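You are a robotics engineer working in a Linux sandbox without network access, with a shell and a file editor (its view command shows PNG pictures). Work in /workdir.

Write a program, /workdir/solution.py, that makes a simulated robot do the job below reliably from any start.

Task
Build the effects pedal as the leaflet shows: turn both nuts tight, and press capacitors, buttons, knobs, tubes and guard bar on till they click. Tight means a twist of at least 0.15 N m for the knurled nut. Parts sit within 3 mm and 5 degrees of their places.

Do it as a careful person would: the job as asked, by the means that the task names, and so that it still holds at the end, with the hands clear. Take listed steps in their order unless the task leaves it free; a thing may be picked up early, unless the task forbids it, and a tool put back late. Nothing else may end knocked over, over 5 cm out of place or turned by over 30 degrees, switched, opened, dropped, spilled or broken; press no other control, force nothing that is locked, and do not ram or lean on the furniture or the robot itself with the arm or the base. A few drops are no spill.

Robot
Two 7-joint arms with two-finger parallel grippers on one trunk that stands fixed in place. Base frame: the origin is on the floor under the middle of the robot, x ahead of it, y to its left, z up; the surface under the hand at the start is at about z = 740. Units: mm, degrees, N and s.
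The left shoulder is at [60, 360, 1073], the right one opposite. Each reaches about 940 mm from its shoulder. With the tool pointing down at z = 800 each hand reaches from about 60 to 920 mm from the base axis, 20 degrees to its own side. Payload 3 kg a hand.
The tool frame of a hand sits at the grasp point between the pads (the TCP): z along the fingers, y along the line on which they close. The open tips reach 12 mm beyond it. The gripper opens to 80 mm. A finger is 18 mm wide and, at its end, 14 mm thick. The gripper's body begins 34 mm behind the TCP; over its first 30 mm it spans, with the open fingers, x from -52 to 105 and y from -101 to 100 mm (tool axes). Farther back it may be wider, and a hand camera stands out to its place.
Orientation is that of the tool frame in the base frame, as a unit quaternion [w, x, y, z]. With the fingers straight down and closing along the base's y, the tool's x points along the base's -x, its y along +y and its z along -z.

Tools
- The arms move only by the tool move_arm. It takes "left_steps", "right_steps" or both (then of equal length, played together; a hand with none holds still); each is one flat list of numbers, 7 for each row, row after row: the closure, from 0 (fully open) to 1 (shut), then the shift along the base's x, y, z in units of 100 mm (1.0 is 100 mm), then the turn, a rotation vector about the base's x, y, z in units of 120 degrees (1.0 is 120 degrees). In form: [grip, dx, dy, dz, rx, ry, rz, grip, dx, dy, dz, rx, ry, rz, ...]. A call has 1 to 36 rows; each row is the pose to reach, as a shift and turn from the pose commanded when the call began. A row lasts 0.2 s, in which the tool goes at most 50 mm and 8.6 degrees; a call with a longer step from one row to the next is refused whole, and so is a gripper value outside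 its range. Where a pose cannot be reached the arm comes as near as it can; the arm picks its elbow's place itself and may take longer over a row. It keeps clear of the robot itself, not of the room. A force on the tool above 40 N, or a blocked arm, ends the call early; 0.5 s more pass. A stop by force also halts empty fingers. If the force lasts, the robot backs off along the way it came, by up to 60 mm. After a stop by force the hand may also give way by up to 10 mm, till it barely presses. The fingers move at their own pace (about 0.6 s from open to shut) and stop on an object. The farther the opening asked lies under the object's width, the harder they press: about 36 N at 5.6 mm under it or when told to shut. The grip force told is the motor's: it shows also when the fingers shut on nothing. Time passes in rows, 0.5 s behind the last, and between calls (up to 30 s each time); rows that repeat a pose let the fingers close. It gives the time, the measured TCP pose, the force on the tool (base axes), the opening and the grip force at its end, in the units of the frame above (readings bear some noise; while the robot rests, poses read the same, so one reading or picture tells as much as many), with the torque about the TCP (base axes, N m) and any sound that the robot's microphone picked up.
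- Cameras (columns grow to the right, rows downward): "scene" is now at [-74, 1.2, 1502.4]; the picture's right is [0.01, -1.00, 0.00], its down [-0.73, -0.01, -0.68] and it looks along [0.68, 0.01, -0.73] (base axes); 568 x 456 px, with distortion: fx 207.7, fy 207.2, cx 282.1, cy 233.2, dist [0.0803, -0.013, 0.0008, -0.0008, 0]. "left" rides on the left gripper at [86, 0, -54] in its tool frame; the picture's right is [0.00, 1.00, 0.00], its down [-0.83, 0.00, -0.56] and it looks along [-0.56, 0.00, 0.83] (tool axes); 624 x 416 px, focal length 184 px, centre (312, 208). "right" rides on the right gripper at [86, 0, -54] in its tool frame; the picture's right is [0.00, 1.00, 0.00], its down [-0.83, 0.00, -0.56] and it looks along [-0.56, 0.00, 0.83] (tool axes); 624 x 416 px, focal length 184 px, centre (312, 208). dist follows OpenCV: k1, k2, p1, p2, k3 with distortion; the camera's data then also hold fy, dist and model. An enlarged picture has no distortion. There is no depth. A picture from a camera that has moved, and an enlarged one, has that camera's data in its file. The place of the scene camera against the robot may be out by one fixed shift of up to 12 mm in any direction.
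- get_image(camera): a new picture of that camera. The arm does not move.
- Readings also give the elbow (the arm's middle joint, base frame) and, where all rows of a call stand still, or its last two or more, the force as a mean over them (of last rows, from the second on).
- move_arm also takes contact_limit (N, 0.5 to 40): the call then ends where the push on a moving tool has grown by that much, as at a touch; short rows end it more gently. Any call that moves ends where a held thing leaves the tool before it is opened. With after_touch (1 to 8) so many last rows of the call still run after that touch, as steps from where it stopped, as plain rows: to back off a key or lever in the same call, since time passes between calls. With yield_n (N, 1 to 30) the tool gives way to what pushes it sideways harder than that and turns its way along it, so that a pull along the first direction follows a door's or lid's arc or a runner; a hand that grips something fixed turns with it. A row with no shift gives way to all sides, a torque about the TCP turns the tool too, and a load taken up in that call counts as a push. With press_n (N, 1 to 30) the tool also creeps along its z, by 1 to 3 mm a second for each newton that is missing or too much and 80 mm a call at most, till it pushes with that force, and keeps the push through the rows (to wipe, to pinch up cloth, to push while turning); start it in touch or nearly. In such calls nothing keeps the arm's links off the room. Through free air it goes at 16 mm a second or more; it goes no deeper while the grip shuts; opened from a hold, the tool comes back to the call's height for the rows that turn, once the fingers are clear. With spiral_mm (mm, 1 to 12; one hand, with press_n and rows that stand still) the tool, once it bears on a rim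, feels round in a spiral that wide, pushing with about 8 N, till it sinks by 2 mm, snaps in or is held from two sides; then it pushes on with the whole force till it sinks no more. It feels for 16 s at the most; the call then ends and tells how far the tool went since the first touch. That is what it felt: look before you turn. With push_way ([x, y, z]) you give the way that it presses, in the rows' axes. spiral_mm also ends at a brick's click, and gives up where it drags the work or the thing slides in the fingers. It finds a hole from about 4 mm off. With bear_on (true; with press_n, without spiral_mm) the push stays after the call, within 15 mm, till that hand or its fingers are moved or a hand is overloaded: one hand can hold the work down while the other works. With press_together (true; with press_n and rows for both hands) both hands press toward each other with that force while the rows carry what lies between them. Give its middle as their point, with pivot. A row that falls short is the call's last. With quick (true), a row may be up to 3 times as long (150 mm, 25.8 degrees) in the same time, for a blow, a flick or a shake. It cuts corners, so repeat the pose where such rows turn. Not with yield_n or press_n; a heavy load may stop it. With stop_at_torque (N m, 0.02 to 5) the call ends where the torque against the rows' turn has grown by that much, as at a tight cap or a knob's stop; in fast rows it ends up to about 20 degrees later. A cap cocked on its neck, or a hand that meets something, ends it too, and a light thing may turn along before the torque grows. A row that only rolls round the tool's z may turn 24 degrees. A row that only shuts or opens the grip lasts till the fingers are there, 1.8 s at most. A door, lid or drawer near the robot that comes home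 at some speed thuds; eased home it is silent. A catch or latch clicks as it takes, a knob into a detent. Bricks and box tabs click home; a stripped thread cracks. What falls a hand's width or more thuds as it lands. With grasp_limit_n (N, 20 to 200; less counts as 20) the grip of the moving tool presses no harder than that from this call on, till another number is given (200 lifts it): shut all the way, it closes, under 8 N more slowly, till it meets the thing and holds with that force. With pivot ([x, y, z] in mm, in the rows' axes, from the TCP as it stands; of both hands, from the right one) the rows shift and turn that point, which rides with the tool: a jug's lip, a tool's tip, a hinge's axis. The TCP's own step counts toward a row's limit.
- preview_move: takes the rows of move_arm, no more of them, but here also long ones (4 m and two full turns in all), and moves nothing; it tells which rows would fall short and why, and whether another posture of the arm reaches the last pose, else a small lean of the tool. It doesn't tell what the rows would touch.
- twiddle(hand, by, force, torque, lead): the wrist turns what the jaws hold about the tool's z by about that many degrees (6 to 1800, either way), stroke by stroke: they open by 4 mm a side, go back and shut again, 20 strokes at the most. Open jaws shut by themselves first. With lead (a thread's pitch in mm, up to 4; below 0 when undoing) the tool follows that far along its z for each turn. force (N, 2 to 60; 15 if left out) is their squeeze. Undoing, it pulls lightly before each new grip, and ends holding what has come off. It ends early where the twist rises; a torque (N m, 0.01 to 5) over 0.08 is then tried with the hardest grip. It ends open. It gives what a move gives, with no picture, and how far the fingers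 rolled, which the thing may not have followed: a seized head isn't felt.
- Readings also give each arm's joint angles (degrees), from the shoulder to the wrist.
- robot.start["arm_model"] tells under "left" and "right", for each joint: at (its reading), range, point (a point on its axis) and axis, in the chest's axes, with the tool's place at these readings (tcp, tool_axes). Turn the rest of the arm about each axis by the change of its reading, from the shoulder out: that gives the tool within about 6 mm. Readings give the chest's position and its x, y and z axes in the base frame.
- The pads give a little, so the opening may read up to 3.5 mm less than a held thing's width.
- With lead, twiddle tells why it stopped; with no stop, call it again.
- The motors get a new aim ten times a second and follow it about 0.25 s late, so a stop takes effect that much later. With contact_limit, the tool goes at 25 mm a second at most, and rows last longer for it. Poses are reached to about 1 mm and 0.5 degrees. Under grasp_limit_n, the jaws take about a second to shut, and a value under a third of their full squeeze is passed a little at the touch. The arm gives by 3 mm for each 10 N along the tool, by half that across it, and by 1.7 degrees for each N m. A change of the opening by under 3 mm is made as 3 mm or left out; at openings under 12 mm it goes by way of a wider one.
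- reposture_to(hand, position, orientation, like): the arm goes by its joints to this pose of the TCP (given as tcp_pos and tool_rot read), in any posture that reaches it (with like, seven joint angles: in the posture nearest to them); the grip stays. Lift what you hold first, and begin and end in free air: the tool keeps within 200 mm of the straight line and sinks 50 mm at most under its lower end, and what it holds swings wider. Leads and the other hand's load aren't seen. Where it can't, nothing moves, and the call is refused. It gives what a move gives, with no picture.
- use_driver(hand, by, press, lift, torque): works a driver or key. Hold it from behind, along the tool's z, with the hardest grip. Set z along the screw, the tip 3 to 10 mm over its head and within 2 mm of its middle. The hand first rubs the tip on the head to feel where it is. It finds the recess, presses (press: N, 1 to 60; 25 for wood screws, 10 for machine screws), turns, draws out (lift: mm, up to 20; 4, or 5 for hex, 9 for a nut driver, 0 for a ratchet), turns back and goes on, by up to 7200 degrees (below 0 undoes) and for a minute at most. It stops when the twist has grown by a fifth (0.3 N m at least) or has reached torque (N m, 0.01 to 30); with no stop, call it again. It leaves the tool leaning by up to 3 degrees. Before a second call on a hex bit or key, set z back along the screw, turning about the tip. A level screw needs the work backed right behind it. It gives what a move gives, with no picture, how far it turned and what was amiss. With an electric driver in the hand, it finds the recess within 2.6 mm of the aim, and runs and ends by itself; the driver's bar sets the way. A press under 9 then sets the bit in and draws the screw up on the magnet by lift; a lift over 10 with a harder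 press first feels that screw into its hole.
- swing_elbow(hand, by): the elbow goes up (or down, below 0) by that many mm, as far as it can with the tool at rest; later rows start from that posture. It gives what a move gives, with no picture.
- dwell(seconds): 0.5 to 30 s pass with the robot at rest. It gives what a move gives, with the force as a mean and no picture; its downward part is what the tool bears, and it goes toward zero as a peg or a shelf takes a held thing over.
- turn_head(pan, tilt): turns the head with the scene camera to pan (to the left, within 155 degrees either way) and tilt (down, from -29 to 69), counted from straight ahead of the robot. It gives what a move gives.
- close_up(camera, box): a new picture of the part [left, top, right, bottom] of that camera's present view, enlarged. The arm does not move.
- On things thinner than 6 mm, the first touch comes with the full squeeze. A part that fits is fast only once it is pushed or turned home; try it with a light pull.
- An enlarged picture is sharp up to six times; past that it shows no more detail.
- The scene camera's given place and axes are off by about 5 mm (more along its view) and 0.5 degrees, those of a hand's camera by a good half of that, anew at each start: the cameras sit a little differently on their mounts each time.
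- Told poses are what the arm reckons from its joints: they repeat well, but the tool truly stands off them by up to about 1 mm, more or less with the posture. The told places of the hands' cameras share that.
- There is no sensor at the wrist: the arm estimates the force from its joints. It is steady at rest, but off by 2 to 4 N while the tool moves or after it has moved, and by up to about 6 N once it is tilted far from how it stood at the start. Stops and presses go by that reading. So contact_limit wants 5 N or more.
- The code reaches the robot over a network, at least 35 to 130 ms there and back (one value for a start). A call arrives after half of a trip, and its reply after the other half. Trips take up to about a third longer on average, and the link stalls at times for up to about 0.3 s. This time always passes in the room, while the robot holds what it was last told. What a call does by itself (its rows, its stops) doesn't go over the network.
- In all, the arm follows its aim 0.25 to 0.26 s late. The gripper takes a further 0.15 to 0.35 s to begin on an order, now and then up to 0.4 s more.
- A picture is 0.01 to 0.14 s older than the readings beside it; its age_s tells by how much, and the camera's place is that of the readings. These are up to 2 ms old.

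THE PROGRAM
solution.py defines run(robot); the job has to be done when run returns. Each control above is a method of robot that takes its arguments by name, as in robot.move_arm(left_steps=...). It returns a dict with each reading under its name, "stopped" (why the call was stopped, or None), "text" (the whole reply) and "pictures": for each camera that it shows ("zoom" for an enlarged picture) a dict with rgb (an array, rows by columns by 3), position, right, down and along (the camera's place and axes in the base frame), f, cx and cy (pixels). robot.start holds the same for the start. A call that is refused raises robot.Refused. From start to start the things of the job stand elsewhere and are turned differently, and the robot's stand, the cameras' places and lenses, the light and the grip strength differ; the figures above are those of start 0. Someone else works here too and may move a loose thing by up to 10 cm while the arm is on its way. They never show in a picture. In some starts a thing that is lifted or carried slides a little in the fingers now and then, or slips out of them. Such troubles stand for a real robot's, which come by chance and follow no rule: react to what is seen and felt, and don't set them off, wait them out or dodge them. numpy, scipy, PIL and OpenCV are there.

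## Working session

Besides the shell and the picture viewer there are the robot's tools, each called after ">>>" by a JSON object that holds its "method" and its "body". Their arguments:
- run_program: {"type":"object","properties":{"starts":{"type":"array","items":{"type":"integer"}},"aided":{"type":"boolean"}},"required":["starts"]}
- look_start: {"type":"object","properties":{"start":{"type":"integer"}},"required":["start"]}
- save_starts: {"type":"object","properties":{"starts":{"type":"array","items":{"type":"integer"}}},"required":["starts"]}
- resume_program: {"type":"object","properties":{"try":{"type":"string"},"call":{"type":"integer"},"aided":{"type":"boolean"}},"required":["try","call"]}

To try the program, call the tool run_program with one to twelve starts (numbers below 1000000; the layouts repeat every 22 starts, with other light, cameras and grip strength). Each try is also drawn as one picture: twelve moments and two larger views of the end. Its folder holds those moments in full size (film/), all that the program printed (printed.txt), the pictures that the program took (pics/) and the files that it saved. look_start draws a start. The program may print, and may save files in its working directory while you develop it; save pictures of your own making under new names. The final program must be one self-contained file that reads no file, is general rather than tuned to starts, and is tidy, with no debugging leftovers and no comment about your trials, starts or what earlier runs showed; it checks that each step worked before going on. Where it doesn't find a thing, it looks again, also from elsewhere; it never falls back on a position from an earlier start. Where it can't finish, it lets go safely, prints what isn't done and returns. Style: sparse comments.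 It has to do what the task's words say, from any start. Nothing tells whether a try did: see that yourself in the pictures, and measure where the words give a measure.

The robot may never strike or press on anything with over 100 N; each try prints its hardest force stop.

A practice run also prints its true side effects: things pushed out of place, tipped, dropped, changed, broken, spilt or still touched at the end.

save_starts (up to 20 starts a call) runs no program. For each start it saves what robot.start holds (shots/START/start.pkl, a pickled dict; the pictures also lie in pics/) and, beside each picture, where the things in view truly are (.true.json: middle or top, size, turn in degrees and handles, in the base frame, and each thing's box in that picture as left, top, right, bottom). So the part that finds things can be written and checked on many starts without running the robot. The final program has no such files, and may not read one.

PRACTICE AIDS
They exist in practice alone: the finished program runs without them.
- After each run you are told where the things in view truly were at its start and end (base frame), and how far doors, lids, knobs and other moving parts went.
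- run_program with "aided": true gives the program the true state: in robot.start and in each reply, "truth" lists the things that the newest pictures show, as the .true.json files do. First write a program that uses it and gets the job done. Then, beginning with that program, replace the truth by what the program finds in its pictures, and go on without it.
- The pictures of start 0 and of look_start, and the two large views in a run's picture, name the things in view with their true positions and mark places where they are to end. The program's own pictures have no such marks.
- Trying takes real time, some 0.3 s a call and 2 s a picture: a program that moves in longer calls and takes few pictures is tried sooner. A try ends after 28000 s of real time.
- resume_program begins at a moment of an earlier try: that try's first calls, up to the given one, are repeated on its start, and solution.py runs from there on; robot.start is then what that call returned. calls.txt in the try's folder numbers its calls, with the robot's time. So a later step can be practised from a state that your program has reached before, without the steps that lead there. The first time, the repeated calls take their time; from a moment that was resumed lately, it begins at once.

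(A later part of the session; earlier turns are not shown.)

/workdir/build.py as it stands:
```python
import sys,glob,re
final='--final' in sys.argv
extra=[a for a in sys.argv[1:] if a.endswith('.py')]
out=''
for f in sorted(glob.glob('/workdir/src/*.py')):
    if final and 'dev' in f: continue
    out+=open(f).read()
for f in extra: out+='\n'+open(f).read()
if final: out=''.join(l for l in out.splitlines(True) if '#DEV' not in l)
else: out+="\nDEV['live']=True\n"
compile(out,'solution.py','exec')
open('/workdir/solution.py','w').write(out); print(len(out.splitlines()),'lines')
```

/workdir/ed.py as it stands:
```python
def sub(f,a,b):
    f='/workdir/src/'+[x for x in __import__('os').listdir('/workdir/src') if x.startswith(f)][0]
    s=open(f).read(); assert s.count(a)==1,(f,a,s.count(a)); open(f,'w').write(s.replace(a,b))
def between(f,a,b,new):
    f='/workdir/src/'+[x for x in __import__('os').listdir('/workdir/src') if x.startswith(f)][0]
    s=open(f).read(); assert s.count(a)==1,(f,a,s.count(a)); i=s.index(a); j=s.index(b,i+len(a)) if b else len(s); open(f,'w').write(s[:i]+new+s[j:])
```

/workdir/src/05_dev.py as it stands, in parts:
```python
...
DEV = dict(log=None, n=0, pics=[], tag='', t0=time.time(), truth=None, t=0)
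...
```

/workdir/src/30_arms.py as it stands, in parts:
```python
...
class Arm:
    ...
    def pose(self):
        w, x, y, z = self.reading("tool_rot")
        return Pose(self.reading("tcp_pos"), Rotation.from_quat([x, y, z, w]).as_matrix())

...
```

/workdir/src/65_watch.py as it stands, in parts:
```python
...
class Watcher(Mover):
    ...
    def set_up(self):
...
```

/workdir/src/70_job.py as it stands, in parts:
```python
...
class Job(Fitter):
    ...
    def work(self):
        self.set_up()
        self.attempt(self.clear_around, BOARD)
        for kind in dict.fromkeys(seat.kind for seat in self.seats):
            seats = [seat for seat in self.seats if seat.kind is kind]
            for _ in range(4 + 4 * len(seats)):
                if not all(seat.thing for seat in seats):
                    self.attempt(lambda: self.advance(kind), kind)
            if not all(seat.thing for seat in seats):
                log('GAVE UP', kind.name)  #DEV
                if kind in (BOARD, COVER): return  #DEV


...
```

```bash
                seat=min(free,key=lambda q:norm(job.place(q).p-se.pose.p)); txt+=f'{r.arm.name[0]}{"H" if se.arm is not r.arm else ""}{r.cost:.0f}'; ln=angle(se.tool.axis,-Z); txt+=f'^{ln:.0f}' if ln>3 else ''
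            else: seat=free[0]; txt+='FAIL'
            th.pose=job.place(seat); seat.thing=th; th.fixed=True; out.append(kind.name[:3]+':'+txt)
    print(s,B[:2].astype(int),'%.0fs'%(time.time()-t0),*out,flush=True)
E
cd dev; (python p1.py $(seq 0 10) > /tmp/o1 2>&1 &  python p1.py $(seq 11 21) > /tmp/o2 2>&1; wait); cat /tmp/o1 /tmp/o2; grep -E 'teal|leaf' ../runs/010_start0/log.txt | head -5 | cut -c1-200
```

```text
0 [655 -60] 10s cir:l1 tra:l4 cap:Fl2rH1 cap:Fl0lH1 cov:l2 nut:r2 nut:r2 but:r0 but:r0 cre:r0 yel:r1 tea:Fr3lH1 tub:lH2 tub:Fr6rH0 gua:r1
1 [605  40] 15s cir:l1 tra:l4 cap:rH0 cap:lH3 cov:l1 nut:r2 nut:l2 but:Fl3rH1 but:r0 cre:l1 yel:r1 tea:r2^10 tub:Fl7lH0 tub:Fr5rH1 gua:r1
2 [605 -60] 11s cir:l1 tra:r4 cap:Fr4lH1 cap:Fl1lH1 cov:l1 nut:r2 nut:r2 but:r0 but:r1 cre:r0 yel:r0 tea:r1 tub:Fr1lH0 tub:Fr6lH1 gua:r1
3 [605  40] 8s cir:l1 tra:r4 cap:rH1 cap:rH1 cov:l2 nut:r2 nut:l2 but:r0 but:r1 cre:Fr3rH1 yel:r0 tea:r2^10 tub:Fr1lH0 tub:rH3 gua:r1
4 [605 -60] 7s cir:l1 tra:r4 cap:rH1 cap:lH3 cov:l1 nut:r2 nut:r2 but:r0 but:r1 cre:r0 yel:l2^10 tea:r0 tub:rH0 tub:rH2 gua:r1
5 [705 -10] 10s cir:l2 tra:r4 cap:lH0 cap:lH3 cov:l3 nut:l2 nut:r2 but:Fr7l0 but:r0 cre:r0 yel:r3 tea:NOFETCHFAIL tub:lH2 tub:rH2 gua:r1
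6 [655 -10] 11s cir:l1 tra:l4 cap:Fl2rH0 cap:Fl1rH1 cov:l2 nut:l2 nut:r4 but:l1 but:r1 cre:r0 yel:Fr3rH0 tea:l1 tub:lH3 tub:Fr3rH1 gua:r1
7 [655 -10] 10s cir:l1 tra:r5 cap:Fr1rH0 cap:lH1 cov:l1 nut:r2 nut:r2 but:l0 but:r0 cre:Fr3rH0 yel:Fr2rH0 tea:l1 tub:Fr4lH0 tub:rH3 gua:r1
8 [605  40] 13s cir:l1 tra:l4 cap:r1 cap:Fl2rH1 cov:l2 nut:r2 nut:l2 but:r0 but:r1 cre:r1 yel:r0 tea:l0 tub:Fr5rH0 tub:Fl5rH0 gua:r1
9 [455 -10] 10s cir:l5^20 tra:l4 cap:lH1 cap:lH1 cov:r5 nut:r2 nut:r2 but:r2^10 but:r0 cre:r1 yel:l0 tea:r0 tub:Fr5lH0 tub:Fr5lH0 gua:r1
10 [755  90] 7s cir:l2^10 tra:l4 cap:rH2 cap:NOFETCHFAIL cov:l5 nut:r2 nut:l2 but:r0 but:l0 cre:NOFETCHFAIL yel:r5^20 tea:Fr3rH1 tub:rH2 tub:rH6^10 gua:r6^30
11 [705 -60] 12s cir:r2 tra:r6 cap:rH2 cap:Fr0lH0 cov:l4^8 nut:r2 nut:r2 but:l1^10 but:r0 cre:r1 yel:r3^20 tea:r3^20 tub:Fr7lH0 tub:Fr5lH1 gua:r1
12 [755 -10] 6s cir:l3^20 tra:r4 cap:NOFETCHFAIL cap:Fr0rH5^10 cov:l7^8 nut:l2 nut:r2 but:l3^20 but:r1 cre:r2^10 yel:r1^10 tea:l2^10 tub:rH7^10 tub:rH5^20 gua:r3^10
13 [755 -10] 10s cir:l3^20 tra:r4 cap:Fl0lH3 cap:rH5^10 cov:l7^8 nut:Fr4l2 nut:Fr7r2 but:l0 but:r0 cre:Fr3rH2 yel:r1^10 tea:r0 tub:Fr6FAIL tub:NOFETCHFAIL gua:r3^10
14 [605 -10] 7s cir:l1 tra:l4 cap:lH2 cap:Fr3rH0 cov:l2 nut:l2 nut:r2 but:r0 but:r1 cre:r2^10 yel:r0 tea:l0 tub:rH1 tub:rH1 gua:r1
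15 [705 -10] 8s cir:l2 tra:r4 cap:Fr3lH1 cap:NOFETCHFAIL cov:l2 nut:l2 nut:r2 but:l2^10 but:r0 cre:r3 yel:r0 tea:r1 tub:rH2 tub:lH2 gua:r1
16 [705  40] 10s cir:l1 tra:l4 cap:rH7 cap:Fr4lH1 cov:l1 nut:r2 nut:l2 but:l0 but:NOFETCHFAIL cre:r2^10 yel:r2^10 tea:r0 tub:rH1 tub:Fr2rH1 gua:r2^10
17 [705  40] 14s cir:l1 tra:l10^30 cap:lH1 cap:lH11^20 cov:l1 nut:r3 nut:Fr3l2 but:NOFETCHFAIL but:r1 cre:r2^10 yel:r0 tea:r0 tub:Fr4rH0 tub:Fr4rH0 gua:r2^10
18 [755 -10] 7s cir:l3^20 tra:l4 cap:Fr1lH3 cap:rH4^10 cov:l6^8 nut:r2 nut:r2 but:r2^10 but:r0 cre:r2^10 yel:r2^10 tea:r5^10 tub:Fl1lH3^10 tub:rH4^10 gua:r3^10
19 [705  90] 6s cir:l1 tra:r4 cap:lH5 cap:lH12^20 cov:l1 nut:r2 nut:l5 but:l0 but:r7^20 cre:r6^20 yel:r2^10 tea:r2^10 tub:Fr1rH1 tub:rH1 gua:r4^20
20 [655  90] 9s cir:l1 tra:l7^30 cap:Fr8rH0 cap:Fr1rH1 cov:l3 nut:r2 nut:Fr2l2 but:l0 but:l2 cre:r4^10 yel:l0 tea:l2^10 tub:rH1 tub:lH2 gua:r2
21 [655 -60] 7s cir:l1 tra:l5 cap:rH3 cap:Fr3lH1 cov:l2 nut:r2 nut:r2 but:l0 but:r0 cre:r1 yel:r0 tea:r1 tub:Fr1rH0 tub:rH2 gua:r1
stock stand 0.87 [ 740. -289.  749.] guard 1.00 [ 740. -289.  752.] circu 0.80 [558. 214. 755.] trans 0.98 [524. -35. 761.] cover 0.98 [690. 185. 749.] tube 1.09 [ 484. -103.  760.] butto 1.00 [ 755. 
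stock stand 0.87 [ 740. -290.  749.] guard 1.00 [ 740. -290.  752.] cover 0.99 [690. 185. 750.] tube 1.11 [ 484. -103.  760.] butto 1.00 [ 755. -174.  757.] butto 1.00 [ 672. -335.  757.] tube 0.99 [ 
see teal knob [111] 0.72 [ 828.7 -319.4  749.7] [ -1.9   0.3   1.2 -15.3 -88.5   2.7] tilt 89.88
PLAN teal knob [ 828.7 -319.4  749.7] None t 1050.0
TROUBLE there is no way to take the teal knob
```

```bash
cd /workdir; python - <<'E'
from ed import *
sub('70','''        self.set_up()
''','''        self.set_up()
        dump_bench(self)  #DEV
''')
open('/workdir/src/05_dev.py','a').write('''def dump_bench(job):
    b = job.bench
    pickle.dump(dict(middle=b.middle, mat=(b.mat.p, b.mat.R), half=b.half, bare=np.packbits(b.bare), things=[(t.kind.name, t.pose.p, t.pose.R, t.kind.solids[0].__dict__ if t.kind.name == 'holder' else None) for t in b.things]), open('bench.pkl', 'wb'))
''')
E
python build.py
```

```text
2200 lines
```

>>> {"method": "run_program", "body": {"starts": [0,1,5,9,10,12,13,14,16,17], "aided": true}}

```text
start 0: the program ran to its end; ended at 1908 s after 1088 calls; force stops 0; side effects: none; picture: runs/012_start0/film.png
truly, at the start (base frame, mm): circuit board middle [557.0, 211.0, 777.0], turned 63.0 degrees; transformer middle [524.0, -37.0, 761.0], turned 139.0 degrees; pedal cover middle [690.0, 185.0, 772.0], turned -90.0 degrees; blue capacitor middle [772.0, -10.0, 756.0], turned 145.0 degrees; blue capacitor middle [723.0, 53.0, 756.0], turned 123.0 degrees; knurled nut middle [533.0, -301.0, 754.0], turned 96.0 degrees; knurled nut middle [477.0, -332.0, 754.0], turned -31.0 degrees; foot button middle [755.0, -173.0, 756.0], turned 64.0 degrees; foot button middle [672.0, -335.0, 756.0], turned 96.0 degrees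; cream knob middle [481.0, -246.0, 757.0], turned -93.0 degrees; yellow knob middle [792.0, -274.0, 757.0], turned -60.0 degrees; teal knob middle [829.0, -319.0, 749.0], turned -103.0 degrees; amplifier tube middle [483.0, -104.0, 759.0], turned -49.0 degrees; amplifier tube middle [705.0, -274.0, 759.0], turned 110.0 degrees; guard bar middle [740.0, -290.0, 783.0], turned -90.0 degrees; pedal base middle [655.0, -60.0, 783.0], turned -90.0 degrees
truly, at the end (base frame, mm): circuit board middle [693.0, -64.0, 787.0], turned -100.0 degrees; transformer middle [634.0, -54.0, 772.0], turned -101.0 degrees; pedal cover middle [668.0, -61.0, 778.0], turned -100.0 degrees; blue capacitor middle [716.0, -15.0, 779.0], turned 62.0 degrees; blue capacitor middle [697.0, -119.0, 779.0], turned 121.0 degrees; knurled nut middle [641.0, -3.0, 802.0], turned 155.0 degrees; knurled nut middle [623.0, -105.0, 802.0], turned 35.0 degrees; foot button middle [641.0, -3.0, 816.0], turned 143.0 degrees; foot button middle [623.0, -105.0, 816.0], turned 162.0 degrees; cream knob middle [682.0, -18.0, 807.0], turned -54.0 degrees; yellow knob middle [674.0, -61.0, 807.0], turned -166.0 degrees; teal knob middle [829.0, -319.0, 749.0], turned -103.0 degrees; amplifier tube middle [702.0, -90.0, 811.0], turned -18.0 degrees; amplifier tube middle [711.0, -43.0, 811.0], turned -175.0 degrees; guard bar middle [741.0, -295.0, 790.0], turned -90.0 degrees; blue plug middle [921.0, -547.0, 746.0], turned 90.0 degrees
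Stopped: the pedal is nowhere to be seen
Not done: nut, teal knob, guard bar

start 1: the program ran to its end; ended at 1938 s after 1035 calls; force stops 1, the hardest at 40 N; side effects: none; picture: runs/012_start1/film.png
truly, at the start (base frame, mm): circuit board middle [500.0, 285.0, 778.0], turned -90.0 degrees; transformer middle [507.0, 155.0, 761.0], turned 94.0 degrees; pedal cover middle [632.0, 333.0, 772.0], turned -7.0 degrees; blue capacitor middle [417.0, -181.0, 756.0], turned 68.0 degrees; blue capacitor middle [441.0, 296.0, 756.0], turned 77.0 degrees; knurled nut middle [477.0, -161.0, 754.0], turned 165.0 degrees; knurled nut middle [484.0, -70.0, 754.0], turned -158.0 degrees; foot button middle [398.0, -57.0, 751.0], turned -92.0 degrees; foot button middle [717.0, -59.0, 756.0], turned -133.0 degrees; cream knob middle [707.0, 85.0, 757.0], turned 130.0 degrees; yellow knob middle [627.0, -204.0, 757.0], turned -153.0 degrees; teal knob middle [627.0, -62.0, 757.0], turned -177.0 degrees; amplifier tube middle [511.0, 81.0, 759.0], turned -154.0 degrees; amplifier tube middle [741.0, -114.0, 759.0], turned 153.0 degrees; guard bar middle [690.0, -190.0, 783.0], turned -90.0 degrees; pedal base middle [605.0, 40.0, 783.0], turned -90.0 degrees
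truly, at the end (base frame, mm): circuit board middle [621.0, 41.0, 787.0], turned -91.0 degrees; transformer middle [561.0, 41.0, 772.0], turned -90.0 degrees; pedal cover middle [596.0, 41.0, 778.0], turned -90.0 degrees; blue capacitor middle [636.0, 93.0, 779.0], turned -109.0 degrees; knurled nut middle [559.0, -11.0, 802.0], turned -128.0 degrees; foot button middle [559.0, 93.0, 816.0], turned -88.0 degrees; foot button middle [559.0, -11.0, 816.0], turned -58.0 degrees; cream knob middle [603.0, 85.0, 807.0], turned 100.0 degrees; yellow knob middle [602.0, 41.0, 807.0], turned -78.0 degrees; teal knob middle [602.0, -3.0, 807.0], turned -72.0 degrees; amplifier tube middle [511.0, 81.0, 759.0], turned -154.0 degrees; amplifier tube middle [636.0, 64.0, 811.0], turned -164.0 degrees; guard bar middle [660.0, -192.0, 759.0], turned -86.0 degrees; teal t-shirt middle [879.0, 532.0, 783.0], its own corners (two of the hem, then the upper outer ends) [[971.0, 542.0, 743.0], [868.0, 517.0, 743.0], [962.0, 644.0, 755.0], [947.0, 473.0, 741.0]], the middle of its top edge [769.0, 564.0, 745.0], 12% lying open; purple plug middle [871.0, -517.0, 746.0], turned 90.0 degrees; purple plug middle [871.0, -482.0, 746.0], turned 90.0 degrees
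Not done: tube, guard bar

start 5: the program ran to its end; ended at 1656 s after 906 calls; force stops 0; side effects: none; picture: runs/012_start5/film.png
truly, at the start (base frame, mm): circuit board middle [600.0, 235.0, 778.0], turned -90.0 degrees; transformer middle [767.0, -130.0, 761.0], turned -2.0 degrees; pedal cover middle [740.0, 235.0, 772.0], turned -90.0 degrees; blue capacitor middle [550.0, 26.0, 756.0], turned -59.0 degrees; blue capacitor middle [579.0, 135.0, 756.0], turned -45.0 degrees; knurled nut middle [686.0, 123.0, 754.0], turned -165.0 degrees; knurled nut middle [592.0, -75.0, 754.0], turned -61.0 degrees; foot button middle [835.0, -65.0, 756.0], turned -71.0 degrees; foot button middle [525.0, -80.0, 756.0], turned -178.0 degrees; cream knob middle [625.0, -202.0, 757.0], turned 141.0 degrees; yellow knob middle [755.0, -262.0, 757.0], turned -70.0 degrees; teal knob middle [816.0, 52.0, 757.0], turned -85.0 degrees; amplifier tube middle [581.0, -121.0, 759.0], turned -93.0 degrees; amplifier tube middle [683.0, -174.0, 759.0], turned -43.0 degrees; guard bar middle [790.0, -240.0, 783.0], turned -90.0 degrees; pedal base middle [705.0, -10.0, 783.0], turned -90.0 degrees
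truly, at the end (base frame, mm): circuit board middle [712.0, -13.0, 787.0], turned -74.0 degrees; transformer middle [654.0, -29.0, 772.0], turned -74.0 degrees; pedal cover middle [687.0, -21.0, 778.0], turned -74.0 degrees; blue capacitor middle [711.0, 41.0, 779.0], turned -116.0 degrees; blue capacitor middle [740.0, -61.0, 779.0], turned 126.0 degrees; knurled nut middle [638.0, 20.0, 802.0], turned 122.0 degrees; knurled nut middle [666.0, -80.0, 802.0], turned -13.0 degrees; foot button middle [666.0, -80.0, 816.0], turned 5.0 degrees; foot button middle [575.0, -19.0, 756.0], turned -178.0 degrees; cream knob middle [625.0, -202.0, 757.0], turned 141.0 degrees; yellow knob middle [755.0, -262.0, 757.0], turned -70.0 degrees; teal knob middle [816.0, 52.0, 757.0], turned -85.0 degrees; amplifier tube middle [582.0, -121.0, 759.0], turned -93.0 degrees; amplifier tube middle [684.0, -174.0, 759.0], turned -43.0 degrees; guard bar middle [790.0, -240.0, 783.0], turned -90.0 degrees
Stopped: the pedal is nowhere to be seen
Not done: nut, button, cream knob, yellow knob, teal knob, tube, tube, guard bar

start 9: the program ran to its end; ended at 1656 s after 831 calls; force stops 0; side effects: none; picture: runs/012_start9/film.png
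truly, at the start (base frame, mm): circuit board middle [293.0, 268.0, 770.0], turned 76.0 degrees; transformer middle [421.0, 137.0, 761.0], turned -68.0 degrees; pedal cover middle [496.0, 283.0, 772.0], turned -138.0 degrees; blue capacitor middle [563.0, 70.0, 756.0], turned -12.0 degrees; blue capacitor middle [275.0, 28.0, 756.0], turned 0.0 degrees; knurled nut middle [277.0, -90.0, 754.0], turned 145.0 degrees; knurled nut middle [390.0, -239.0, 754.0], turned -49.0 degrees; foot button middle [283.0, -179.0, 756.0], turned -66.0 degrees; foot button middle [338.0, -91.0, 756.0], turned -107.0 degrees; cream knob middle [584.0, -12.0, 757.0], turned 124.0 degrees; yellow knob middle [269.0, -22.0, 757.0], turned 43.0 degrees; teal knob middle [506.0, -137.0, 757.0], turned -159.0 degrees; amplifier tube middle [549.0, -77.0, 759.0], turned 86.0 degrees; amplifier tube middle [278.0, -296.0, 759.0], turned 84.0 degrees; guard bar middle [540.0, -240.0, 783.0], turned -90.0 degrees; pedal base middle [455.0, -10.0, 783.0], turned -90.0 degrees
truly, at the end (base frame, mm): circuit board middle [465.0, -18.0, 787.0], turned -100.0 degrees; transformer middle [406.0, -7.0, 772.0], turned 80.0 degrees; pedal cover middle [440.0, -13.0, 778.0], turned -100.0 degrees; blue capacitor middle [470.0, -72.0, 779.0], turned 101.0 degrees; knurled nut middle [395.0, -58.0, 802.0], turned -140.0 degrees; knurled nut middle [413.0, 45.0, 802.0], turned 36.0 degrees; foot button middle [395.0, -58.0, 816.0], turned 29.0 degrees; foot button middle [413.0, 45.0, 816.0], turned -11.0 degrees; cream knob middle [454.0, 29.0, 807.0], turned -65.0 degrees; yellow knob middle [447.0, -14.0, 807.0], turned -44.0 degrees; teal knob middle [439.0, -58.0, 807.0], turned -35.0 degrees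; amplifier tube middle [535.0, 130.0, 777.0], turned -14.0 degrees; amplifier tube middle [483.0, 4.0, 811.0], turned -173.0 degrees; guard bar middle [540.0, -240.0, 783.0], turned -90.0 degrees; teal t-shirt middle [729.0, 482.0, 783.0], its own corners (two of the hem, then the upper outer ends) [[821.0, 492.0, 743.0], [718.0, 467.0, 743.0], [812.0, 594.0, 755.0], [797.0, 423.0, 741.0]], the middle of its top edge [619.0, 514.0, 745.0], 12% lying open; purple plug middle [721.0, -567.0, 746.0], turned 90.0 degrees
Stopped: the pedal is nowhere to be seen
Not done: nut, tube, guard bar

start 10: the program ran to its end; ended at 1196 s after 580 calls; force stops 0; side effects: none; picture: runs/012_start10/film.png
truly, at the start (base frame, mm): circuit board middle [606.0, 185.0, 770.0], turned -63.0 degrees; transformer middle [756.0, 224.0, 761.0], turned -105.0 degrees; pedal cover middle [822.0, 339.0, 772.0], turned -176.0 degrees; blue capacitor middle [658.0, 90.0, 756.0], turned -4.0 degrees; blue capacitor middle [892.0, -90.0, 756.0], turned -31.0 degrees; knurled nut middle [729.0, -54.0, 754.0], turned 161.0 degrees; knurled nut middle [567.0, 51.0, 754.0], turned 19.0 degrees; foot button middle [627.0, -41.0, 756.0], turned 35.0 degrees; foot button middle [622.0, 72.0, 756.0], turned -178.0 degrees; cream knob middle [863.0, 155.0, 757.0], turned 161.0 degrees; yellow knob middle [809.0, -102.0, 757.0], turned 172.0 degrees; teal knob middle [546.0, -109.0, 749.0], turned -75.0 degrees; amplifier tube middle [580.0, -22.0, 759.0], turned 110.0 degrees; amplifier tube middle [659.0, -150.0, 759.0], turned -170.0 degrees; guard bar middle [840.0, -140.0, 783.0], turned -90.0 degrees; pedal base middle [755.0, 90.0, 783.0], turned -90.0 degrees
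truly, at the end (base frame, mm): circuit board middle [781.0, 91.0, 787.0], turned -88.0 degrees; transformer middle [722.0, 89.0, 772.0], turned -88.0 degrees; pedal cover middle [756.0, 90.0, 778.0], turned -88.0 degrees; blue capacitor middle [794.0, 144.0, 779.0], turned -107.0 degrees; blue capacitor middle [892.0, -90.0, 756.0], turned -31.0 degrees; knurled nut middle [721.0, 36.0, 802.0], turned -151.0 degrees; knurled nut middle [718.0, 140.0, 802.0], turned -47.0 degrees; foot button middle [718.0, 140.0, 816.0], turned -23.0 degrees; foot button middle [721.0, 36.0, 816.0], turned 109.0 degrees; cream knob middle [761.0, 134.0, 807.0], turned 134.0 degrees; yellow knob middle [762.0, 90.0, 807.0], turned -128.0 degrees; teal knob middle [764.0, 46.0, 807.0], turned -95.0 degrees; amplifier tube middle [795.0, 115.0, 811.0], turned -161.0 degrees; amplifier tube middle [796.0, 67.0, 811.0], turned 93.0 degrees; guard bar middle [796.0, 91.0, 827.0], turned -88.0 degrees
Not done: capacitor

start 12: the program ran to its end; ended at 1325 s after 612 calls; force stops 0; side effects: none; picture: runs/012_start12/film.png
truly, at the start (base frame, mm): circuit board middle [625.0, 224.0, 770.0], turned -173.0 degrees; transformer middle [621.0, -67.0, 761.0], turned -3.0 degrees; pedal cover middle [790.0, 235.0, 772.0], turned -90.0 degrees; blue capacitor middle [870.0, -260.0, 756.0], turned -6.0 degrees; blue capacitor middle [662.0, -117.0, 756.0], turned -92.0 degrees; knurled nut middle [605.0, 114.0, 754.0], turned -94.0 degrees; knurled nut middle [753.0, -265.0, 754.0], turned 62.0 degrees; foot button middle [821.0, 108.0, 756.0], turned 156.0 degrees; foot button middle [807.0, -211.0, 756.0], turned -161.0 degrees; cream knob middle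 [668.0, -169.0, 757.0], turned -12.0 degrees; yellow knob middle [597.0, -260.0, 757.0], turned -91.0 degrees; teal knob middle [685.0, 119.0, 757.0], turned 11.0 degrees; amplifier tube middle [812.0, -136.0, 759.0], turned 143.0 degrees; amplifier tube middle [589.0, -221.0, 759.0], turned 21.0 degrees; guard bar middle [840.0, -240.0, 783.0], turned -90.0 degrees; pedal base middle [755.0, -10.0, 783.0], turned -90.0 degrees
truly, at the end (base frame, mm): circuit board middle [783.0, -10.0, 787.0], turned -90.0 degrees; transformer middle [723.0, -9.0, 772.0], turned -90.0 degrees; pedal cover middle [757.0, -10.0, 778.0], turned -90.0 degrees; blue capacitor middle [797.0, 43.0, 779.0], turned -101.0 degrees; blue capacitor middle [796.0, -63.0, 779.0], turned 130.0 degrees; knurled nut middle [721.0, 43.0, 802.0], turned -178.0 degrees; knurled nut middle [720.0, -61.0, 802.0], turned 133.0 degrees; foot button middle [721.0, 43.0, 816.0], turned 81.0 degrees; foot button middle [720.0, -61.0, 816.0], turned -87.0 degrees; cream knob middle [764.0, 34.0, 807.0], turned 18.0 degrees; yellow knob middle [764.0, -10.0, 807.0], turned -17.0 degrees; teal knob middle [764.0, -54.0, 807.0], turned -19.0 degrees; amplifier tube middle [797.0, -34.0, 811.0], turned 77.0 degrees; amplifier tube middle [797.0, 14.0, 811.0], turned 89.0 degrees; guard bar middle [797.0, -10.0, 827.0], turned -90.0 degrees
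The pedal is built.

start 13: the program ran to its end; ended at 1363 s after 645 calls; force stops 0; side effects: none; picture: runs/012_start13/film.png
truly, at the start (base frame, mm): circuit board middle [654.0, 142.0, 770.0], turned -170.0 degrees; transformer middle [681.0, -207.0, 761.0], turned -1.0 degrees; pedal cover middle [786.0, 276.0, 772.0], turned 170.0 degrees; blue capacitor middle [753.0, 109.0, 756.0], turned 93.0 degrees; blue capacitor middle [588.0, -96.0, 756.0], turned -33.0 degrees; knurled nut middle [876.0, -299.0, 754.0], turned 174.0 degrees; knurled nut middle [888.0, -135.0, 754.0], turned -127.0 degrees; foot button middle [569.0, -3.0, 756.0], turned -128.0 degrees; foot button middle [756.0, -235.0, 756.0], turned 153.0 degrees; cream knob middle [551.0, -160.0, 749.0], turned 86.0 degrees; yellow knob middle [711.0, -257.0, 757.0], turned -146.0 degrees; teal knob middle [645.0, -128.0, 757.0], turned -164.0 degrees; amplifier tube middle [785.0, -124.0, 759.0], turned -136.0 degrees; amplifier tube middle [862.0, -57.0, 759.0], turned -58.0 degrees; guard bar middle [840.0, -240.0, 783.0], turned -90.0 degrees; pedal base middle [755.0, -10.0, 783.0], turned -90.0 degrees
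truly, at the end (base frame, mm): circuit board middle [780.0, -13.0, 787.0], turned -92.0 degrees; transformer middle [721.0, -11.0, 772.0], turned -92.0 degrees; pedal cover middle [755.0, -12.0, 778.0], turned -92.0 degrees; blue capacitor middle [793.0, -66.0, 779.0], turned 124.0 degrees; blue capacitor middle [796.0, 40.0, 779.0], turned -126.0 degrees; knurled nut middle [717.0, -63.0, 802.0], turned -120.0 degrees; knurled nut middle [721.0, 41.0, 802.0], turned -152.0 degrees; foot button middle [717.0, -63.0, 816.0], turned -55.0 degrees; foot button middle [721.0, 41.0, 816.0], turned -134.0 degrees; cream knob middle [763.0, 32.0, 807.0], turned 36.0 degrees; yellow knob middle [761.0, -12.0, 807.0], turned -73.0 degrees; teal knob middle [760.0, -56.0, 807.0], turned -61.0 degrees; amplifier tube middle [786.0, -124.0, 759.0], turned -136.0 degrees; amplifier tube middle [867.0, 12.0, 759.0], turned -45.0 degrees; guard bar middle [795.0, -13.0, 827.0], turned -91.0 degrees
Not done: tube, tube

start 14: the program crashed; ended at 1134 s after 615 calls; force stops 1, the hardest at 40 N; side effects: fuzz nut1 is still touched; picture: runs/012_start14/film.png
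truly, at the start (base frame, mm): circuit board middle [500.0, 235.0, 778.0], turned -90.0 degrees; transformer middle [426.0, 60.0, 761.0], turned 135.0 degrees; pedal cover middle [640.0, 235.0, 772.0], turned -90.0 degrees; blue capacitor middle [557.0, 128.0, 756.0], turned 40.0 degrees; blue capacitor middle [639.0, -190.0, 756.0], turned 91.0 degrees; knurled nut middle [457.0, 120.0, 754.0], turned -40.0 degrees; knurled nut middle [704.0, -94.0, 754.0], turned 100.0 degrees; foot button middle [428.0, -43.0, 756.0], turned 3.0 degrees; foot button middle [703.0, -8.0, 756.0], turned -161.0 degrees; cream knob middle [731.0, -226.0, 757.0], turned 178.0 degrees; yellow knob middle [416.0, -233.0, 757.0], turned -129.0 degrees; teal knob middle [732.0, 129.0, 757.0], turned -60.0 degrees; amplifier tube middle [591.0, -241.0, 759.0], turned 3.0 degrees; amplifier tube middle [498.0, -247.0, 759.0], turned 88.0 degrees; guard bar middle [690.0, -240.0, 783.0], turned -90.0 degrees; pedal base middle [605.0, -10.0, 783.0], turned -90.0 degrees
truly, at the end (base frame, mm): circuit board middle [605.0, -30.0, 787.0], turned -91.0 degrees; transformer middle [546.0, -28.0, 772.0], turned -91.0 degrees; pedal cover middle [579.0, -30.0, 778.0], turned -91.0 degrees; blue capacitor middle [620.0, 23.0, 779.0], turned 49.0 degrees; blue capacitor middle [618.0, -83.0, 779.0], turned -47.0 degrees; knurled nut middle [542.0, -81.0, 802.0], turned -144.0 degrees; knurled nut middle [550.0, -83.0, 822.0], turned 166.0 degrees; foot button middle [428.0, -43.0, 756.0], turned 3.0 degrees; foot button middle [703.0, -8.0, 756.0], turned -161.0 degrees; cream knob middle [731.0, -226.0, 757.0], turned 178.0 degrees; yellow knob middle [416.0, -233.0, 757.0], turned -129.0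 degrees; teal knob middle [732.0, 129.0, 757.0], turned -60.0 degrees; amplifier tube middle [592.0, -241.0, 759.0], turned 3.0 degrees; amplifier tube middle [498.0, -247.0, 759.0], turned 88.0 degrees; guard bar middle [690.0, -240.0, 783.0], turned -90.0 degrees; pedal base middle [579.0, -30.0, 783.0], turned -91.0 degrees
Traceback (most recent call last):
  File "solution.py", line 2192, in run
    job.work()
    ~~~~~~~~^^
  File "solution.py", line 2182, in work
    self.attempt(lambda: self.advance(kind), kind)
    ~~~~~~~~~~~~^^^^^^^^^^^^^^^^^^^^^^^^^^^^^^^^^^
  File "solution.py", line 2162, in attempt
    step()
    ~~~~^^
  File "solution.py", line 2182, in <lambda>
    self.attempt(lambda: self.advance(kind), kind)
                         ~~~~~~~~~~~~^^^^^^
  File "solution.py", line 2128, in advance
    self.mount(arm)
    ~~~~~~~~~~^^^^^
  File "solution.py", line 2073, in mount
    if self.insert(arm, seat, tool):
       ~~~~~~~~~~~^^^^^^^^^^^^^^^^^
  File "solution.py", line 2009, in insert
    arm.settle(tool.shifted((seat.entry + 2.5) * Z))
    ~~~~~~~~~~^^^^^^^^^^^^^^^^^^^^^^^^^^^^^^^^^^^^^^
  File "solution.py", line 621, in settle
    self.play([goal] * 2)
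    ~~~~~~~~~^^^^^^^^^^^^
  File "solution.py", line 590, in play
    reply = self.rig.call("move_arm", **{self.name + "_steps": self.rows(poses)}, **options)
  File "solution.py", line 671, in call
    reply = getattr(self.robot, tool)(**arguments)
Refused: row 1 steps farther than a row can; nothing moved

start 16: the program ran to its end; ended at 1311 s after 587 calls; force stops 0; side effects: none; picture: runs/012_start16/film.png
truly, at the start (base frame, mm): circuit board middle [600.0, 285.0, 778.0], turned -90.0 degrees; transformer middle [566.0, 164.0, 761.0], turned 81.0 degrees; pedal cover middle [744.0, 319.0, 772.0], turned 139.0 degrees; blue capacitor middle [839.0, -88.0, 756.0], turned 39.0 degrees; blue capacitor middle [813.0, -33.0, 756.0], turned -149.0 degrees; knurled nut middle [582.0, -148.0, 754.0], turned -102.0 degrees; knurled nut middle [517.0, 115.0, 754.0], turned 79.0 degrees; foot button middle [598.0, -60.0, 756.0], turned 147.0 degrees; foot button middle [822.0, 37.0, 756.0], turned 65.0 degrees; cream knob middle [530.0, -191.0, 757.0], turned 8.0 degrees; yellow knob middle [749.0, -165.0, 757.0], turned -84.0 degrees; teal knob middle [694.0, -148.0, 757.0], turned -180.0 degrees; amplifier tube middle [518.0, -129.0, 759.0], turned -29.0 degrees; amplifier tube middle [590.0, -13.0, 759.0], turned -127.0 degrees; guard bar middle [790.0, -190.0, 783.0], turned -90.0 degrees; pedal base middle [705.0, 40.0, 783.0], turned -90.0 degrees
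truly, at the end (base frame, mm): circuit board middle [726.0, 36.0, 787.0], turned -89.0 degrees; transformer middle [667.0, 35.0, 772.0], turned 90.0 degrees; pedal cover middle [701.0, 36.0, 778.0], turned -89.0 degrees; blue capacitor middle [741.0, -16.0, 779.0], turned -47.0 degrees; blue capacitor middle [740.0, 90.0, 779.0], turned -91.0 degrees; knurled nut middle [665.0, -16.0, 802.0], turned -31.0 degrees; knurled nut middle [664.0, 88.0, 802.0], turned -5.0 degrees; foot button middle [665.0, -16.0, 816.0], turned -137.0 degrees; foot button middle [664.0, 88.0, 816.0], turned -9.0 degrees; cream knob middle [707.0, 80.0, 807.0], turned 83.0 degrees; yellow knob middle [707.0, 36.0, 807.0], turned -8.0 degrees; teal knob middle [708.0, -8.0, 807.0], turned 176.0 degrees; amplifier tube middle [740.0, 13.0, 811.0], turned -43.0 degrees; amplifier tube middle [740.0, 61.0, 811.0], turned -162.0 degrees; guard bar middle [741.0, 36.0, 827.0], turned -89.0 degrees
The pedal is built.

start 17: the program ran to its end; ended at 1225 s after 555 calls; force stops 0; side effects: none; picture: runs/012_start17/film.png
truly, at the start (base frame, mm): circuit board middle [561.0, 268.0, 776.0], turned -35.0 degrees; transformer middle [607.0, 49.0, 761.0], turned 121.0 degrees; pedal cover middle [750.0, 271.0, 772.0], turned 43.0 degrees; blue capacitor middle [527.0, 157.0, 756.0], turned -24.0 degrees; blue capacitor middle [594.0, -191.0, 756.0], turned -89.0 degrees; knurled nut middle [508.0, -103.0, 751.0], turned 173.0 degrees; knurled nut middle [819.0, -84.0, 754.0], turned -105.0 degrees; foot button middle [797.0, -32.0, 756.0], turned 155.0 degrees; foot button middle [685.0, -125.0, 756.0], turned 92.0 degrees; cream knob middle [738.0, -109.0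, 757.0], turned 172.0 degrees; yellow knob middle [547.0, -7.0, 757.0], turned -73.0 degrees; teal knob middle [521.0, -161.0, 757.0], turned -53.0 degrees; amplifier tube middle [596.0, -67.0, 759.0], turned 151.0 degrees; amplifier tube middle [714.0, -181.0, 759.0], turned 90.0 degrees; guard bar middle [790.0, -190.0, 783.0], turned -90.0 degrees; pedal base middle [705.0, 40.0, 783.0], turned -90.0 degrees
truly, at the end (base frame, mm): circuit board middle [726.0, 37.0, 787.0], turned -92.0 degrees; transformer middle [667.0, 39.0, 772.0], turned 87.0 degrees; pedal cover middle [701.0, 38.0, 778.0], turned -92.0 degrees; blue capacitor middle [738.0, -17.0, 779.0], turned 107.0 degrees; blue capacitor middle [742.0, 89.0, 779.0], turned -111.0 degrees; knurled nut middle [666.0, 91.0, 802.0], turned -111.0 degrees; knurled nut middle [662.0, -13.0, 802.0], turned 162.0 degrees; foot button middle [662.0, -13.0, 816.0], turned 77.0 degrees; foot button middle [666.0, 91.0, 816.0], turned -180.0 degrees; cream knob middle [708.0, 82.0, 807.0], turned -160.0 degrees; yellow knob middle [707.0, 38.0, 807.0], turned -151.0 degrees; teal knob middle [705.0, -6.0, 807.0], turned -22.0 degrees; amplifier tube middle [741.0, 60.0, 811.0], turned -166.0 degrees; amplifier tube middle [739.0, 12.0, 811.0], turned 135.0 degrees; guard bar middle [741.0, 36.0, 827.0], turned -92.0 degrees
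The pedal is built.
```

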